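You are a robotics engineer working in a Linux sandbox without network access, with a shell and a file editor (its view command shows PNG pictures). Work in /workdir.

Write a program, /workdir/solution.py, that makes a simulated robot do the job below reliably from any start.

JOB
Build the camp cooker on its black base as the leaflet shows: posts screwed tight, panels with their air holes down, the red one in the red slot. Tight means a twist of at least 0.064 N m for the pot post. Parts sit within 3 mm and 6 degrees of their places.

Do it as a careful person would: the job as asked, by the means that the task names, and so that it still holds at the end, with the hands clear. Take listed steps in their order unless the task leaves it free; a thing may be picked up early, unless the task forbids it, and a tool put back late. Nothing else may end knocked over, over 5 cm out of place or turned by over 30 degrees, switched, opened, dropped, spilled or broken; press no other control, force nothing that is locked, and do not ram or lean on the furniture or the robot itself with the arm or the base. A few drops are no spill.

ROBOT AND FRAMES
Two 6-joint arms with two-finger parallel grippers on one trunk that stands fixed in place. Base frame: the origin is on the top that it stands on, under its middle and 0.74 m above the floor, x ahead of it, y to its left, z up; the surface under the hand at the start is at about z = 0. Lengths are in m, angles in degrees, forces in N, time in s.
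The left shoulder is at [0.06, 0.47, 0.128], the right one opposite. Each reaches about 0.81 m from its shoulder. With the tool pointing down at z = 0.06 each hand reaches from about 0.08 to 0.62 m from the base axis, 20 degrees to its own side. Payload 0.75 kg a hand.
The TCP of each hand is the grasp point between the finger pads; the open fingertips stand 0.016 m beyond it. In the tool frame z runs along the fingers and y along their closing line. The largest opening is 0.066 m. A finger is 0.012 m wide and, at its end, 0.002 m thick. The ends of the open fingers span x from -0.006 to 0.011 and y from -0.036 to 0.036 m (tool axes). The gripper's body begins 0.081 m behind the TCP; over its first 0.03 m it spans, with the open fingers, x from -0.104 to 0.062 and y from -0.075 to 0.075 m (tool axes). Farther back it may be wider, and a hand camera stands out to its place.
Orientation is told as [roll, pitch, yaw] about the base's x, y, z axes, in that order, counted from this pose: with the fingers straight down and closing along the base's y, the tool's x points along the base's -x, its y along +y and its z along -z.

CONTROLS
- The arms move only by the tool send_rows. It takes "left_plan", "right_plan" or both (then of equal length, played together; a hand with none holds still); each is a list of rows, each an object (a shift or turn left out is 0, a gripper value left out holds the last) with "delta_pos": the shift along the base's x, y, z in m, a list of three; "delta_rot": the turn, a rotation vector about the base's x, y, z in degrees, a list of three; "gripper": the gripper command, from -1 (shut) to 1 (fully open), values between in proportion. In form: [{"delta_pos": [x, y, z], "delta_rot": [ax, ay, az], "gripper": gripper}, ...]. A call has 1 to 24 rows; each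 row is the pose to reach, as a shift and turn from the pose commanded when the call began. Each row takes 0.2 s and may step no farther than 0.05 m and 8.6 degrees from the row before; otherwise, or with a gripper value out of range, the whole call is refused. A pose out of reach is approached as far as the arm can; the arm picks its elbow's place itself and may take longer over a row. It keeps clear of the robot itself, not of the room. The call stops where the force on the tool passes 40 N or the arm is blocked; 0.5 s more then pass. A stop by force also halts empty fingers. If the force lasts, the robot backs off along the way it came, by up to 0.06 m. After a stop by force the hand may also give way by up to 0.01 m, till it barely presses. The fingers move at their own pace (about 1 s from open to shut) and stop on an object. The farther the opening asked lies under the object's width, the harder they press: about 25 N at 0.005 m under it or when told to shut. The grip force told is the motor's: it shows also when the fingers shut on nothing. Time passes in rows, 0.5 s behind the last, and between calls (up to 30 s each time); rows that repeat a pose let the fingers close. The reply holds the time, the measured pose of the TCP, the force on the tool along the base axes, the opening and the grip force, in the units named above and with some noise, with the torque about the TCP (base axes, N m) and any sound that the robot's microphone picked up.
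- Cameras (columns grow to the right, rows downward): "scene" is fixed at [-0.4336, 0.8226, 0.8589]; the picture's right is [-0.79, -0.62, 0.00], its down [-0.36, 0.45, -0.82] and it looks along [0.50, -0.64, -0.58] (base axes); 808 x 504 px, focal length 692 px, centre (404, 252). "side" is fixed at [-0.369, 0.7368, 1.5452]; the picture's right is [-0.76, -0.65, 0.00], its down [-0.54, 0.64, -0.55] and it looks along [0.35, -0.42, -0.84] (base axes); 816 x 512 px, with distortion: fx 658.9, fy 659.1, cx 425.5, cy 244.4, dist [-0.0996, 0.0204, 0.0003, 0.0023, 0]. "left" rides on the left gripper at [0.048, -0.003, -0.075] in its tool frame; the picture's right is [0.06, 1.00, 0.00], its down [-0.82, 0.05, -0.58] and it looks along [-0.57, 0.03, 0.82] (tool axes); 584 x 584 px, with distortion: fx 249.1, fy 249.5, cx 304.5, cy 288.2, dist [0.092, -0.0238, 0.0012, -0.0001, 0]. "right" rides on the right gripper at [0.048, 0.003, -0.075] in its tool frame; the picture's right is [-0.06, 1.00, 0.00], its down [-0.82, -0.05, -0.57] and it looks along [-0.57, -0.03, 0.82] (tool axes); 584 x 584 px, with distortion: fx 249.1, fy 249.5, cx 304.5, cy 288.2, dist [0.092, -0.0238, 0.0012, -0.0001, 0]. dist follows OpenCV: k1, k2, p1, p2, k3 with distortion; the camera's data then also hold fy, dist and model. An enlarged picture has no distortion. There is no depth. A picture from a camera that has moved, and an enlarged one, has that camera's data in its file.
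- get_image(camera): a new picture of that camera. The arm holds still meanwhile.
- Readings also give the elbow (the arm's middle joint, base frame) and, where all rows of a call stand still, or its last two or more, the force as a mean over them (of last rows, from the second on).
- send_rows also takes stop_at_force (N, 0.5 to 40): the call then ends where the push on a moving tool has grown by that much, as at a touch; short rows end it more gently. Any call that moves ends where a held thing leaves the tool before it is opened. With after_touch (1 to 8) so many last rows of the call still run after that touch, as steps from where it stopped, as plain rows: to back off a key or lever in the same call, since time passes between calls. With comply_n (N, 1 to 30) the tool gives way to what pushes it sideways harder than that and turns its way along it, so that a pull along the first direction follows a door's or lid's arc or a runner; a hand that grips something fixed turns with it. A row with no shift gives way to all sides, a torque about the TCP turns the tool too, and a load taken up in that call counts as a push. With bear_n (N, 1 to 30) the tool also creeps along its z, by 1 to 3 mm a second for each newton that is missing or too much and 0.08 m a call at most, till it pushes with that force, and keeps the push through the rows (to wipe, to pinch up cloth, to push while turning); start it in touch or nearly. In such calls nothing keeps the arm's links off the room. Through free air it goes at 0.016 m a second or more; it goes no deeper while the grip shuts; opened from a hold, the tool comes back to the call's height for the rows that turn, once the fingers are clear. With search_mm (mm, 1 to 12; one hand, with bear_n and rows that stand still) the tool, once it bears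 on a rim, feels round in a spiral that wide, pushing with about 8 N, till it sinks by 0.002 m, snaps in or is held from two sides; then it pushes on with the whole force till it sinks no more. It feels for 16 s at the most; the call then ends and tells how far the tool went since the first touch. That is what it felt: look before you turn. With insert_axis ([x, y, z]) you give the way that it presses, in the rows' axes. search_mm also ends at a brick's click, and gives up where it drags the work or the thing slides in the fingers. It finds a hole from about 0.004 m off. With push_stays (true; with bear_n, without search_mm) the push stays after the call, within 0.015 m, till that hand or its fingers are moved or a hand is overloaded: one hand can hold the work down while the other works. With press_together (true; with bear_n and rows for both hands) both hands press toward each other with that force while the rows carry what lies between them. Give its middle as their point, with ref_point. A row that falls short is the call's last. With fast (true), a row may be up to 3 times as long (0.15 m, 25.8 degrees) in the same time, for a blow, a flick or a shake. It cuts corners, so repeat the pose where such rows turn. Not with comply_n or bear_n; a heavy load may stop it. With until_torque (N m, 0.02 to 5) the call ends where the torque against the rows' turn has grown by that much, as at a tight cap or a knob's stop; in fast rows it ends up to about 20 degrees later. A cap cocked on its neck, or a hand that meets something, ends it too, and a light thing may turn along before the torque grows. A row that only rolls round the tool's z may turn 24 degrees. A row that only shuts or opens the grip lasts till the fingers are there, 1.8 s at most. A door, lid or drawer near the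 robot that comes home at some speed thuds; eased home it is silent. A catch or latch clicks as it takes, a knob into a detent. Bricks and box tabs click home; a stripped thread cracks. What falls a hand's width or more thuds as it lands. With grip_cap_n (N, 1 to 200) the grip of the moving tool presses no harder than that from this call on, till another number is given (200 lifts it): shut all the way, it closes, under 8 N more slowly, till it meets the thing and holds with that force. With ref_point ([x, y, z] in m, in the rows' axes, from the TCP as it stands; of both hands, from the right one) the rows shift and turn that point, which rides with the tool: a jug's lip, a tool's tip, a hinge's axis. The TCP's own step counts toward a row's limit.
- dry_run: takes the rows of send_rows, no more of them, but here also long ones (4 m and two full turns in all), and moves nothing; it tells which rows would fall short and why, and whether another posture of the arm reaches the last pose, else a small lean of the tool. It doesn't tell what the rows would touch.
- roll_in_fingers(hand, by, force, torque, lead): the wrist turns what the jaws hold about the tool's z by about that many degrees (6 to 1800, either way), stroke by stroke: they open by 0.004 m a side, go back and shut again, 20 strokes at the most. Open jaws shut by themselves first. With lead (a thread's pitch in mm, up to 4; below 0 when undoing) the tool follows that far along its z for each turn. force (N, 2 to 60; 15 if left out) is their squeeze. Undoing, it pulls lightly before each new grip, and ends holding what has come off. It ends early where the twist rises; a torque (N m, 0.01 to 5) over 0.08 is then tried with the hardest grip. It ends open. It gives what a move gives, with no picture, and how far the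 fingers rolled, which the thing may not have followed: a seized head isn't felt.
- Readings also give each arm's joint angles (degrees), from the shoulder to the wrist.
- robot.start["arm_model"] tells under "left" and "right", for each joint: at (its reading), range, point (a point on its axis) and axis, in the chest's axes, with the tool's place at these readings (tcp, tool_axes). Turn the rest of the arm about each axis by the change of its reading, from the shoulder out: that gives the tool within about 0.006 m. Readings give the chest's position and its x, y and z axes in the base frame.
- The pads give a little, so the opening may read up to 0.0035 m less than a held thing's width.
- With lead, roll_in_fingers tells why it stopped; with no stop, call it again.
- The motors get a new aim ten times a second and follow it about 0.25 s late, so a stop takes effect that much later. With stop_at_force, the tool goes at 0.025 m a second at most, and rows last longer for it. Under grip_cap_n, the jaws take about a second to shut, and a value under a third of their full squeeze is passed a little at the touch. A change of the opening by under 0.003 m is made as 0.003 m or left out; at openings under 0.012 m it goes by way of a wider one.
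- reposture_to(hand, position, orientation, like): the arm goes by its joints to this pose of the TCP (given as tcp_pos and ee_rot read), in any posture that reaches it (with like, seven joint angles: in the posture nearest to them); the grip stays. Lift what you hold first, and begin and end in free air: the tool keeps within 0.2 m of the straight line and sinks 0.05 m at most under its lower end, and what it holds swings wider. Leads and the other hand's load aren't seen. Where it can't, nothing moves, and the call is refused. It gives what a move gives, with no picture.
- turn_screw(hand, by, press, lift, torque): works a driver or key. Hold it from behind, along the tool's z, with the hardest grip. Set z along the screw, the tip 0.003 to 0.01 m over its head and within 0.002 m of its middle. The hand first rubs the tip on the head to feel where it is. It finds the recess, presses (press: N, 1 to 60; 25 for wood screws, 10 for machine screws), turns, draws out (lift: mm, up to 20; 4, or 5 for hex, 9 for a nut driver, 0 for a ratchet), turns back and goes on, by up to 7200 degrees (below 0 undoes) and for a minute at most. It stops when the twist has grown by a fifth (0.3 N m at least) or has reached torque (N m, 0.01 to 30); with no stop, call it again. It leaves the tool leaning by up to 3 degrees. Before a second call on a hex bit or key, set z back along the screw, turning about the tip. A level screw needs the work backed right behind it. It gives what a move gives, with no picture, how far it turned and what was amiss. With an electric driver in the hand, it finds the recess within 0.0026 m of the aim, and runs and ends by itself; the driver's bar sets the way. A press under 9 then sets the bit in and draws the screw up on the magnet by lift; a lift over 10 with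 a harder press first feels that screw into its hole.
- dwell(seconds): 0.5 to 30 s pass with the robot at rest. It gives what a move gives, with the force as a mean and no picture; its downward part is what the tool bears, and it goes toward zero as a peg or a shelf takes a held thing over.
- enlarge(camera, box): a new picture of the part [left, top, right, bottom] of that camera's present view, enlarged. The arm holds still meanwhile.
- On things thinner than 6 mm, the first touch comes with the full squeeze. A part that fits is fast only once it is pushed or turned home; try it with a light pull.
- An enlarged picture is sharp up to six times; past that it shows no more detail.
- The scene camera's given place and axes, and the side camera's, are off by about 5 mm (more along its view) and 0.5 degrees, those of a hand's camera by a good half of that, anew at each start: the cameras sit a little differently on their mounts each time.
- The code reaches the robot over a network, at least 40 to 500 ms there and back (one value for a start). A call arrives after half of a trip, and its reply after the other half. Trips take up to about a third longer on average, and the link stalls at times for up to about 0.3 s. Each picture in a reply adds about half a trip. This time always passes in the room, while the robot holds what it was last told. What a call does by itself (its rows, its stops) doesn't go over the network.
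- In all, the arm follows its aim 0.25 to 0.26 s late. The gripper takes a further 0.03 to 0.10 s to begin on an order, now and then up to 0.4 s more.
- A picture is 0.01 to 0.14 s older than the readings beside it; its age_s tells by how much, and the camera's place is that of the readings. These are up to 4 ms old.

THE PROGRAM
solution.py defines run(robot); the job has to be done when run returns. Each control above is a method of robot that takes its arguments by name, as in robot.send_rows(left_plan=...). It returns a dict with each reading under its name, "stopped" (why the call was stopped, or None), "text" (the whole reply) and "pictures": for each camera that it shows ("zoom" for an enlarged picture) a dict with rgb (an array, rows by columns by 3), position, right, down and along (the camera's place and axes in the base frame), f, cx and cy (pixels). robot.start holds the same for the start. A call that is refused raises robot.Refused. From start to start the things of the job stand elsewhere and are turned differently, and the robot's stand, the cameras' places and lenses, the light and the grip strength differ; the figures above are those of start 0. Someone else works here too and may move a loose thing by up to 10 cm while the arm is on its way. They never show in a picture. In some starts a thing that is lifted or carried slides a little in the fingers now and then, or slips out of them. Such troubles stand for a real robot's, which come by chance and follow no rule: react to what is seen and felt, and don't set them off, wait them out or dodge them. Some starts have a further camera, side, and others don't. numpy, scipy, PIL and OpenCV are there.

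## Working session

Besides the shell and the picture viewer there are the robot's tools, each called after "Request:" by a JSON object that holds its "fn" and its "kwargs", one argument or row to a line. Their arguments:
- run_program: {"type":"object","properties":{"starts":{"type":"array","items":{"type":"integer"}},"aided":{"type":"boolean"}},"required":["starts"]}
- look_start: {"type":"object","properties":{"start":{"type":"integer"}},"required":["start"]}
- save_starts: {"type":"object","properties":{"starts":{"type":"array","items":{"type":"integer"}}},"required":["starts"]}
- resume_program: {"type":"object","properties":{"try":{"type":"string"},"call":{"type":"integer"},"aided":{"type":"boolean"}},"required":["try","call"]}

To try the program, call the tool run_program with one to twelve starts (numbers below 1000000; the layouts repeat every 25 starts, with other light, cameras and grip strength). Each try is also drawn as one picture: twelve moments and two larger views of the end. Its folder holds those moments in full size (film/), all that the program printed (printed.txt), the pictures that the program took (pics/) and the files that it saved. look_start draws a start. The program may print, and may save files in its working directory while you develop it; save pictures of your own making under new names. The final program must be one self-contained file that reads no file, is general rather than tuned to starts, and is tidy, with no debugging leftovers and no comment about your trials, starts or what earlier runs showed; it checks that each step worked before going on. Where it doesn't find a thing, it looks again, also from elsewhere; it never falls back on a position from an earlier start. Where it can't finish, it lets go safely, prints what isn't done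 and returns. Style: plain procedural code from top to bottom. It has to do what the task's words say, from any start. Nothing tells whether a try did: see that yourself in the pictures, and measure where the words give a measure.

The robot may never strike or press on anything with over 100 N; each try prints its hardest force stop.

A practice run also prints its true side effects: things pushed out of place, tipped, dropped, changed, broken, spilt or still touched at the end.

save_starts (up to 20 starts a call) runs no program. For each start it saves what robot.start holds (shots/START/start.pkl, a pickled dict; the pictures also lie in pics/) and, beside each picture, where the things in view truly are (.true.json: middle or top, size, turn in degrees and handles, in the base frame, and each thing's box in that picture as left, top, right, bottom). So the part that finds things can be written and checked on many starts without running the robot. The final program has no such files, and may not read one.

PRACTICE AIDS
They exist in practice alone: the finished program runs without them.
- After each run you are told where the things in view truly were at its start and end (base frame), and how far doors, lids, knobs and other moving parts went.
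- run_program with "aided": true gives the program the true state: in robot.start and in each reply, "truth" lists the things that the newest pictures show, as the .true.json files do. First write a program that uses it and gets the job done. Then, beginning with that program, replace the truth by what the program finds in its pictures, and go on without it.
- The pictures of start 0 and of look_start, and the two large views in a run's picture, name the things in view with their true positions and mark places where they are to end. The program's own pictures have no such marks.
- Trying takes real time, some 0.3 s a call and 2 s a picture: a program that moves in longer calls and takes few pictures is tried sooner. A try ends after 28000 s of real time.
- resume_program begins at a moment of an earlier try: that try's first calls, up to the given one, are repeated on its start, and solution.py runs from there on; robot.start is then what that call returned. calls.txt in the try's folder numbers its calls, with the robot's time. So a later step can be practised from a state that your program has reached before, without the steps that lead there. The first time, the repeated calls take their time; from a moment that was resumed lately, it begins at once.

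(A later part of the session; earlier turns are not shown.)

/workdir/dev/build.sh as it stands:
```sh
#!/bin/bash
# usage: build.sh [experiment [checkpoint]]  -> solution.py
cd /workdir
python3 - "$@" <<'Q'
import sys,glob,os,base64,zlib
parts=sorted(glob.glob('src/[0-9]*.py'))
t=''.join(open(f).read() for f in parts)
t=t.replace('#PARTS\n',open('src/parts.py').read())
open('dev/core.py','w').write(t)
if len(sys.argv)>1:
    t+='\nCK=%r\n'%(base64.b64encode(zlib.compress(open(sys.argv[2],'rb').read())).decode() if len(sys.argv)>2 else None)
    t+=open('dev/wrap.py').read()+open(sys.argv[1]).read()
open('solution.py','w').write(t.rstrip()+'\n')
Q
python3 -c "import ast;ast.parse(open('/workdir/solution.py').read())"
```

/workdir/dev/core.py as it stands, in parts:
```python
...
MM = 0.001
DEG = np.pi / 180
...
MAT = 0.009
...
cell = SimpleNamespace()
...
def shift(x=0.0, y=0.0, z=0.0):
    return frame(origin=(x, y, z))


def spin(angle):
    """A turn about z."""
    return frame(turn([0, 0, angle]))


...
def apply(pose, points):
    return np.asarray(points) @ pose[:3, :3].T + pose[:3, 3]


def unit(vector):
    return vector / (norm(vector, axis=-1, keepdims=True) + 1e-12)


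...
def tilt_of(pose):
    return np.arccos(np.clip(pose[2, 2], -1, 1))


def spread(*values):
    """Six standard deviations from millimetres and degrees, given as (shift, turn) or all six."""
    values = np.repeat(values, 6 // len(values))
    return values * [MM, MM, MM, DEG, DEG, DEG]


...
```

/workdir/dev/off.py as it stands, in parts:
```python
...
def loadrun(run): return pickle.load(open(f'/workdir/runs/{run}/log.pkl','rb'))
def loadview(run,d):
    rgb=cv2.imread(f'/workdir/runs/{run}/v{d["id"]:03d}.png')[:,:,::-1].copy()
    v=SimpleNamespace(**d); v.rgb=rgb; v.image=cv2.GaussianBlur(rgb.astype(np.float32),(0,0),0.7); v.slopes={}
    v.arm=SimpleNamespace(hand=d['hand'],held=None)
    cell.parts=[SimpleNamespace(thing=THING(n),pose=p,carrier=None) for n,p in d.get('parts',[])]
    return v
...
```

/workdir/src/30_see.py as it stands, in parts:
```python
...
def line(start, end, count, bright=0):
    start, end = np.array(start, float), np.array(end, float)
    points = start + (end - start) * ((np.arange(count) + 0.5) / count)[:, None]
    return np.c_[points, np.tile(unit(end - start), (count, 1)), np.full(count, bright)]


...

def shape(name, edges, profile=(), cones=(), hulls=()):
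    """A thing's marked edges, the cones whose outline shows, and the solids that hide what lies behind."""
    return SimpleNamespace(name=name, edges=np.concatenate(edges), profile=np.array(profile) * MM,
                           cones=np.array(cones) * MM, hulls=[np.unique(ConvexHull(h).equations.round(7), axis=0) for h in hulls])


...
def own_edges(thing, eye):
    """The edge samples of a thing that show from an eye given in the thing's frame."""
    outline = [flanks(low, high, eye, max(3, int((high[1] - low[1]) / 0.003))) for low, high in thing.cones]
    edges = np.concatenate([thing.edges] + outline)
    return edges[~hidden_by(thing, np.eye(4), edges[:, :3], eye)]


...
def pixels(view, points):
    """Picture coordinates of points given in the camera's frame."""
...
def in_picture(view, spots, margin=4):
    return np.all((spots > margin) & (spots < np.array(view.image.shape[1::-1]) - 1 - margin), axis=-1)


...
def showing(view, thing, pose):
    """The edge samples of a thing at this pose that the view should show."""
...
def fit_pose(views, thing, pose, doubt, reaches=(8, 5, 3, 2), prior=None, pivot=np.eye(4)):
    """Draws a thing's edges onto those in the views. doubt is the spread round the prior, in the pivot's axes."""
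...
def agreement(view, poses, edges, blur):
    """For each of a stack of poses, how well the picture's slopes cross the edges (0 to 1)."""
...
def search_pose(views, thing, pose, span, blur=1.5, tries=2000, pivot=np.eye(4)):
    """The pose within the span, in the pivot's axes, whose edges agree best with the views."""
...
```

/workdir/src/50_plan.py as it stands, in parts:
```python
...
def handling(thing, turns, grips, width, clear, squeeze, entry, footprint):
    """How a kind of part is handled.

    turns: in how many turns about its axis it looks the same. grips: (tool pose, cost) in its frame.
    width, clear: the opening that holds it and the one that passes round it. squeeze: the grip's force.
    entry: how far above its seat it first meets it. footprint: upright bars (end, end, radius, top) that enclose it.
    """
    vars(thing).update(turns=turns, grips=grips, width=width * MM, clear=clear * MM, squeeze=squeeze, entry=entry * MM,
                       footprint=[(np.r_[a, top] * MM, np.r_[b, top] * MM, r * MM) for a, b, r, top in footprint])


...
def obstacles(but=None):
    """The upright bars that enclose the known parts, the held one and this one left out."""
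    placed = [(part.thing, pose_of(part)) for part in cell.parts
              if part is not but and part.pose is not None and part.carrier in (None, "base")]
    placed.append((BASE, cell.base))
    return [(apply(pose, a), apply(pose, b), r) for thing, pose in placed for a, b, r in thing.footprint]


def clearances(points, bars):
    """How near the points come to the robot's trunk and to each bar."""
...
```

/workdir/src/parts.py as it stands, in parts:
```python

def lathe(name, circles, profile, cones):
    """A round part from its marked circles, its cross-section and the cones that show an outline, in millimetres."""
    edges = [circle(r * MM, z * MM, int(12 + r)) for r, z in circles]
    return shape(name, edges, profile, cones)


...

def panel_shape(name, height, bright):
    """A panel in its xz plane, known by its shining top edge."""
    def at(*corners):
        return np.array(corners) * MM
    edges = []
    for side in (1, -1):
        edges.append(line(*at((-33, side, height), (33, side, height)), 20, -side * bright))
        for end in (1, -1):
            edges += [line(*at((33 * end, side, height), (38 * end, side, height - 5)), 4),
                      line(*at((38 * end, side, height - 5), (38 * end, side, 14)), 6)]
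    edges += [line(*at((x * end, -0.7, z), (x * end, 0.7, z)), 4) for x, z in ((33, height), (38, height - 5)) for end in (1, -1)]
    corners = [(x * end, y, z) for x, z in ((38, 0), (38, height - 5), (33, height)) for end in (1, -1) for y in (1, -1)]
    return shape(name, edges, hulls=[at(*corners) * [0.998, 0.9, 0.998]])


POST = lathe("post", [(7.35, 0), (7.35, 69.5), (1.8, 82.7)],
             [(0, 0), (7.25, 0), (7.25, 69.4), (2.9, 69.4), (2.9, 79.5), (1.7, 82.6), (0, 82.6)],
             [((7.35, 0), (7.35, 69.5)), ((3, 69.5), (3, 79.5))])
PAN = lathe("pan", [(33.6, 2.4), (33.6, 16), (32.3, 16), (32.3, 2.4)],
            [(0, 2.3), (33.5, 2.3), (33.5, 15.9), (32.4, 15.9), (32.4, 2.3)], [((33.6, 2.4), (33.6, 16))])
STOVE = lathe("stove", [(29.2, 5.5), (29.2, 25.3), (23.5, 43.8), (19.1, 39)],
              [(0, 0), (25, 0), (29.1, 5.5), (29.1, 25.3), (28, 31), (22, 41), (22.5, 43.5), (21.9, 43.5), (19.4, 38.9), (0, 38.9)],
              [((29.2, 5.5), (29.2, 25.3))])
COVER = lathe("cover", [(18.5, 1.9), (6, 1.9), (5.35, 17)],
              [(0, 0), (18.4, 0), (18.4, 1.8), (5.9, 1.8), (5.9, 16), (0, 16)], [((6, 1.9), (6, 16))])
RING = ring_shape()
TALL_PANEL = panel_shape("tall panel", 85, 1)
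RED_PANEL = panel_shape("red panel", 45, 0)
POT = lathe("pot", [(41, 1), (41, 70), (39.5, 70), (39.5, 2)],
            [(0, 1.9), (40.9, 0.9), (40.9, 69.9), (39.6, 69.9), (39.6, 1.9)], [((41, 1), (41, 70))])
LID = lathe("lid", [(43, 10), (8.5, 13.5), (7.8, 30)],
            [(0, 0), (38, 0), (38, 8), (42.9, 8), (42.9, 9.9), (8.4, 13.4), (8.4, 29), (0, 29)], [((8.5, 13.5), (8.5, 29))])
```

View /workdir/tmp/m.png

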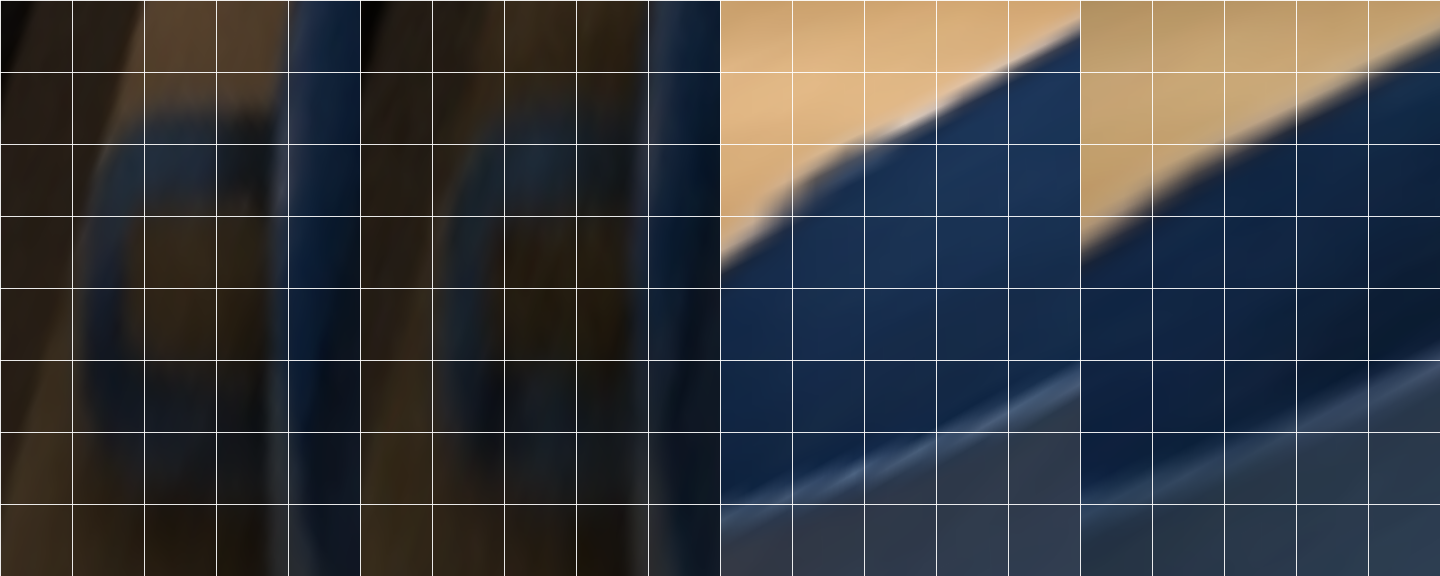

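```bash
cd /workdir && python3 - <<'Q'
p='src/30_see.py'; t=open(p).read()
t=t.replace('''def shape(name, edges, profile=(), cones=(), hulls=()):
    """A thing's marked edges, the cones whose outline shows, and the solids that hide what lies behind."""
    return SimpleNamespace(name=name, edges=np.concatenate(edges), profile=np.array(profile) * MM,
                           cones=np.array(cones) * MM, hulls=[np.unique(ConvexHull(h).equations.round(7), axis=0) for h in hulls])
''','''def shape(name, edges, profile=(), cones=(), hulls=(), handle=()):
    """A thing's marked edges, the cones and the round handle whose outlines show, and the solids that hide what lies behind."""
    return SimpleNamespace(name=name, edges=np.concatenate(edges), profile=np.array(profile) * MM, cones=np.array(cones) * MM,
                           hulls=[np.unique(ConvexHull(h).equations.round(7), axis=0) for h in hulls], handle=np.array(handle) * MM)
''')
t=t.replace('''    edges = np.concatenate([thing.edges] + outline)
''','''    for a, b in zip(thing.handle, thing.handle[1:]):
        aside = 0.003 * unit(np.cross(b - a, eye - a))
        outline += [line(a + aside, b + aside, 4), line(a - aside, b - aside, 4)]
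    edges = np.concatenate([thing.edges] + outline)
''')
open(p,'w').write(t)
p='src/parts.py'; t=open(p).read()
t=t.replace('''def lathe(name, circles, profile, cones):''','''def lathe(name, circles, profile, cones, handle=()):''').replace("return shape(name, edges, profile, cones)","return shape(name, edges, profile, cones, handle=handle)")
t=t.replace("[((41, 1), (41, 70))])","[((41, 1), (41, 70))],\n            [(-43, 0, 58.5), (-53, 0, 59), (-61, 0, 55), (-66, 0, 47), (-66.5, 0, 38)])")
t=t.replace('def panel_shape(name, height, bright):','def panel_shape(name, height, bright, half=1):').replace('''    for side in (1, -1):
        edges.append(line(*at((-33, side, height), (33, side, height)), 20, -side * bright))''','''    for side in (1, -1):
        edges.append(line(*at((-33, side * half, height), (33, side * half, height)), 20, -side * bright))''')
t=t.replace('POST = lathe("post", [(7.35, 0), (7.35, 69.5), (1.8, 82.7)],','POST = lathe("post", [(7.35, 0), (7.35, 69.5), (1.8, 82.7)],')
open(p,'w').write(t)
Q
cat > src/45_find.py <<'Q'
# ---------------------------------------------------------------- finding the parts

BENCH = (0.08, 0.5), (-0.47, 0.52)
SKETCHES = {"tall panel": panel_shape("tall panel", 85, 1, half=3), "red panel": panel_shape("red panel", 45, 0, half=2)}


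def nearest_views(views, point, count):
    """The views that have the point in their picture, the nearest first."""
    views = [view for view in views if in_picture(view, pixels(view, apply(inv(view.camera), point)), -30)]
    return sorted(views, key=lambda view: norm(view.camera[:3, 3] - point))[:count]


def scan(views, thing, centre, reach):
    """Upright poses within reach of the centre at which the views show edges like the thing's, the best first."""
    sketch, side, found = SKETCHES.get(thing.name, thing), 0.048, []
    grid = np.array([(x, y, 0) for x in np.arange(0, side, 0.004) for y in np.arange(0, side, 0.004)])
    for corner in [(x, y, MAT) for x in np.arange(*BENCH[0], side) for y in np.arange(*BENCH[1], side)]:
        middle = corner + grid.mean(0)
        near = nearest_views(views, middle, 4) if norm((middle - centre)[:2]) < reach else []
        for yaw in np.arange(0, 180, 10) * DEG if thing.turns == 2 else [0.0]:
            poses, merit = np.tile(spin(yaw), (len(grid), 1, 1)), np.zeros(len(grid))
            poses[:, :3, 3] = corner + grid
            for view in near:
                edges = own_edges(sketch, apply(spin(-yaw), view.camera[:3, 3] - middle))
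                merit += np.maximum(agreement(view, poses, edges[::len(edges) // 40 + 1], 1.6), 0) ** 2
            found += [(merit[k], poses[k]) for k in np.argsort(-merit)[:4] if merit[k] > 0]
    return [pose for _, pose in sorted(found, key=lambda entry: -entry[0])]


def likeness(views, thing, pose):
    """How well the views bear the pose out, from 0 to 1."""
    shown = [(view, showing(view, thing, pose)) for view in views]
    return sum(len(edges) * agreement(view, pose[None], edges, 0.8)[0] for view, edges in shown if len(edges)) / (
        sum(len(edges) for _, edges in shown) + 15)


def examine(views, thing, pose):
    """Works a rough pose out fully. Gives its likeness and the pose."""
    views, pivot = nearest_views(views, pose[:3, 3], 3), shift(z=thing.top)
    rocking = 7 if thing.top > 0.04 else 16
    pose = search_pose(views, thing, pose, spread(7, 7, 9, rocking, rocking, 7 * (thing.turns == 2)), 1.3, 3000, pivot)
    if thing.turns in (1, 3):
        turned = [pose @ spin(yaw) for yaw in np.arange(0, 360 / thing.turns, 3) * DEG]
        pose = max(turned, key=lambda option: likeness(views, thing, option))
    pose = fit_pose(views, thing, pose, spread(5, 5, 5, 4, 4, 4 if thing.turns < 6 else 0.01), (3, 2, 2), pivot=pivot).pose
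    return likeness(views, thing, pose), pose


def is_free(thing, pose):
    """Whether a thing at this pose would stand clear of the parts already known."""
    return all(clearances(apply(pose, np.linspace(a, b, 5)) * [1, 1, 0], obstacles()).min() > radius - 0.012
               for a, b, radius in thing.footprint[:1])


def find(views, parts, centre=np.zeros(3), reach=1.0):
    """Gives a pose to those of the parts, all of one kind, that the views show."""
    thing, tried, candidates = parts[0].thing, [], []
    for pose in scan(views, thing, centre, reach):
        if len(tried) < 3 + 2 * len(parts) and all(norm(pose[:2, 3] - spot) > 0.015 for spot in tried) and is_free(thing, pose):
            tried.append(pose[:2, 3])
            candidates.append(examine(views, thing, pose))
    return sorted(candidates, key=lambda entry: -entry[0])
Q
python3 - <<'Q'
p='/workdir/src/50_plan.py'; t=open(p).read()
t=t.replace("    vars(thing).update(turns=turns,","    thing.top = footprint[0][3] * MM\n    vars(thing).update(turns=turns,")
open(p,'w').write(t)
Q
mv src/45_find.py src/55_find.py; dev/build.sh
cat > tmp/t3.py <<'Q'
import sys,time; sys.path.insert(0,'/workdir/dev')
from off import *
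NAMES={'pot ring':RING,'blue brew pot':POT,'blue brew lid':LID,'red can stove':STOVE,'priming pan':PAN,'copper filler cover':COVER,'pot post':POST,'low windscreen panel':RED_PANEL,'tall windscreen panel':TALL_PANEL}
for s in sys.argv[1:]:
    run=f'025_start{s}'; d=loadrun(run); X=d['extra']; views=[loadview(run,d['views'][i]) for i in X['ids']]; cell.base=X['base']; cell.parts=[]
    b=X['T0']['cooker base'][0]; W=cell.base@inv(shift(b['centre'][0],b['centre'][1],MAT)@spin((b['yaw']+90)*DEG)); t=time.time()
    for n,th in NAMES.items():
        parts=[SimpleNamespace(thing=th,pose=None,carrier=None) for _ in X['T0'][n]]
        C=find(views,parts); T=np.array([apply(W,x['centre']) for x in X['T0'][n]]); h=X['T0'][n][0]['size'][2]/2
        e=lambda K: norm(T-apply(K,[-0.0145*(th is POT),0,h]),axis=1).min()*1e3
        print(s,f'{th.name:10s}',' '.join(f'{m:.2f}:{e(K):.0f}' for m,K in C[:len(parts)+3]),f"tilt {tilt_of(C[0][1])/DEG:.0f}/{X['T0'][n][0]['tilt']}")
        for p,(m,K) in zip(parts,C): p.pose=K; cell.parts.append(p)
    print(time.time()-t)
Q
export OMP_NUM_THREADS=1; (python3 tmp/t3.py 101 102 104 > tmp/a.txt &  python3 tmp/t3.py 105 107 108 > tmp/b.txt; wait); cat tmp/a.txt tmp/b.txt | sort -s -k2,2
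```

```text
32.32845687866211
36.874945640563965
40.9423451423645
32.739118814468384
37.231525897979736
37.4339280128479
101 cover      0.51:1 0.16:324 0.15:377 0.11:460 tilt 2/0
102 cover      0.56:1 0.16:271 0.15:366 0.13:314 tilt 3/0
104 cover      0.51:1 0.18:351 0.14:466 0.11:408 tilt 3/0
105 cover      0.56:0 0.21:306 0.20:421 0.20:271 tilt 1/0
107 cover      0.49:1 0.19:393 0.17:245 0.13:341 tilt 4/0
108 cover      0.54:0 0.17:378 0.13:324 0.09:387 tilt 2/0
101 lid        0.61:1 0.18:587 0.15:582 0.15:606 tilt 1/0
102 lid        0.60:2 0.19:619 0.17:640 0.14:570 tilt 13/12
104 lid        0.57:2 0.23:535 0.19:550 0.15:573 tilt 1/0
105 lid        0.58:3 0.20:580 0.14:599 0.12:782 tilt 2/0
107 lid        0.62:1 0.22:536 0.18:552 0.17:557 tilt 14/14
108 lid        0.56:3 0.22:662 0.19:654 0.10:343 tilt 13/13
101 pan        0.60:1 0.17:261 0.15:422 0.10:310 tilt 0/0
102 pan        0.49:2 0.14:221 0.12:535 0.12:196 tilt 10/10
104 pan        0.67:0 0.67:1 0.15:422 0.10:385 tilt 0/0
105 pan        0.59:1 0.31:678 0.16:204 0.15:406 tilt 12/12
107 pan        0.59:2 0.18:224 0.14:479 0.12:385 tilt 12/12
108 pan        0.66:1 0.18:323 0.14:164 0.13:323 tilt 1/0
101 post       0.55:1 0.54:1 0.42:1 0.33:16 0.21:153 0.17:116 tilt 0/0
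102 post       0.47:1 0.46:5 0.32:4 0.27:4 0.26:354 0.18:110 tilt 0/0
104 post       0.51:1 0.39:2 0.37:3 0.22:380 0.18:314 0.16:157 tilt 1/0
105 post       0.53:6 0.36:2 0.34:7 0.23:19 0.20:382 0.19:451 tilt 1/0
107 post       0.51:0 0.45:1 0.45:1 0.45:8 0.16:20 0.15:130 tilt 0/0
108 post       0.56:2 0.53:2 0.43:5 0.33:5 0.24:251 0.13:365 tilt 1/0
101 pot        0.51:3 0.26:695 0.22:625 0.13:87 tilt 1/0
102 pot        0.45:2 0.15:85 0.11:774 0.10:733 tilt 0/0
104 pot        0.49:1 0.21:684 0.17:608 0.14:182 tilt 0/0
105 pot        0.55:1 0.55:1 0.20:600 0.16:593 tilt 0/0
107 pot        0.49:1 0.12:653 0.12:741 0.12:180 tilt 0/0
108 pot        0.52:2 0.27:769 0.17:113 0.11:515 tilt 1/0
101 red panel  0.41:1 0.33:371 0.32:99 0.04:334 tilt 0/0
102 red panel  0.45:2 0.08:303 0.05:331 0.04:319 tilt 1/0
104 red panel  0.43:1 0.40:322 0.37:340 0.35:54 tilt 1/0
105 red panel  0.46:3 0.42:335 0.32:55 0.31:322 tilt 4/0
107 red panel  0.45:1 0.24:96 0.21:311 0.13:314 tilt 0/0
108 red panel  0.48:2 0.33:94 0.32:375 0.18:312 tilt 1/0
101 ring       0.45:1 0.16:202 0.12:689 0.10:210 tilt 3/0
102 ring       0.45:2 0.08:542 0.07:514 0.06:486 tilt 1/0
104 ring       0.49:1 0.15:211 0.14:669 0.10:500 tilt 1/0
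105 ring       0.61:1 0.16:265 0.13:261 0.11:282 tilt 7/7
107 ring       0.47:1 0.15:164 0.12:163 0.07:552 tilt 0/0
108 ring       0.50:1 0.16:136 0.13:165 0.09:554 tilt 0/0
101 stove      0.52:1 0.34:349 0.13:308 0.09:214 tilt 4/0
102 stove      0.50:3 0.19:233 0.15:82 0.07:412 tilt 3/0
104 stove      0.50:1 0.49:2 0.33:269 0.15:233 tilt 3/0
105 stove      0.53:2 0.38:9 0.28:268 0.13:232 tilt 2/0
107 stove      0.51:1 0.35:332 0.10:97 0.08:281 tilt 2/0
108 stove      0.55:2 0.26:200 0.26:196 0.20:197 tilt 3/0
101 tall panel 0.51:4 0.46:1 0.42:1 0.39:1 0.13:133 0.12:136 0.11:383 0.08:219 tilt 1/3
102 tall panel 0.50:1 0.46:1 0.32:17 0.10:230 0.08:229 0.08:130 0.07:152 0.03:290 tilt 0/3
104 tall panel 0.48:1 0.36:2 0.36:1 0.31:14 0.14:107 0.13:383 0.13:277 0.13:190 tilt 4/3
105 tall panel 0.48:2 0.40:2 0.20:79 0.19:508 0.16:197 0.13:115 0.09:243 0.08:101 tilt 1/3
107 tall panel 0.50:0 0.50:2 0.41:1 0.18:183 0.07:97 0.07:383 0.07:129 0.06:91 tilt 3/3
108 tall panel 0.54:2 0.49:2 0.39:2 0.37:2 0.20:119 0.07:109 0.06:118 0.04:467 tilt 2/3
```

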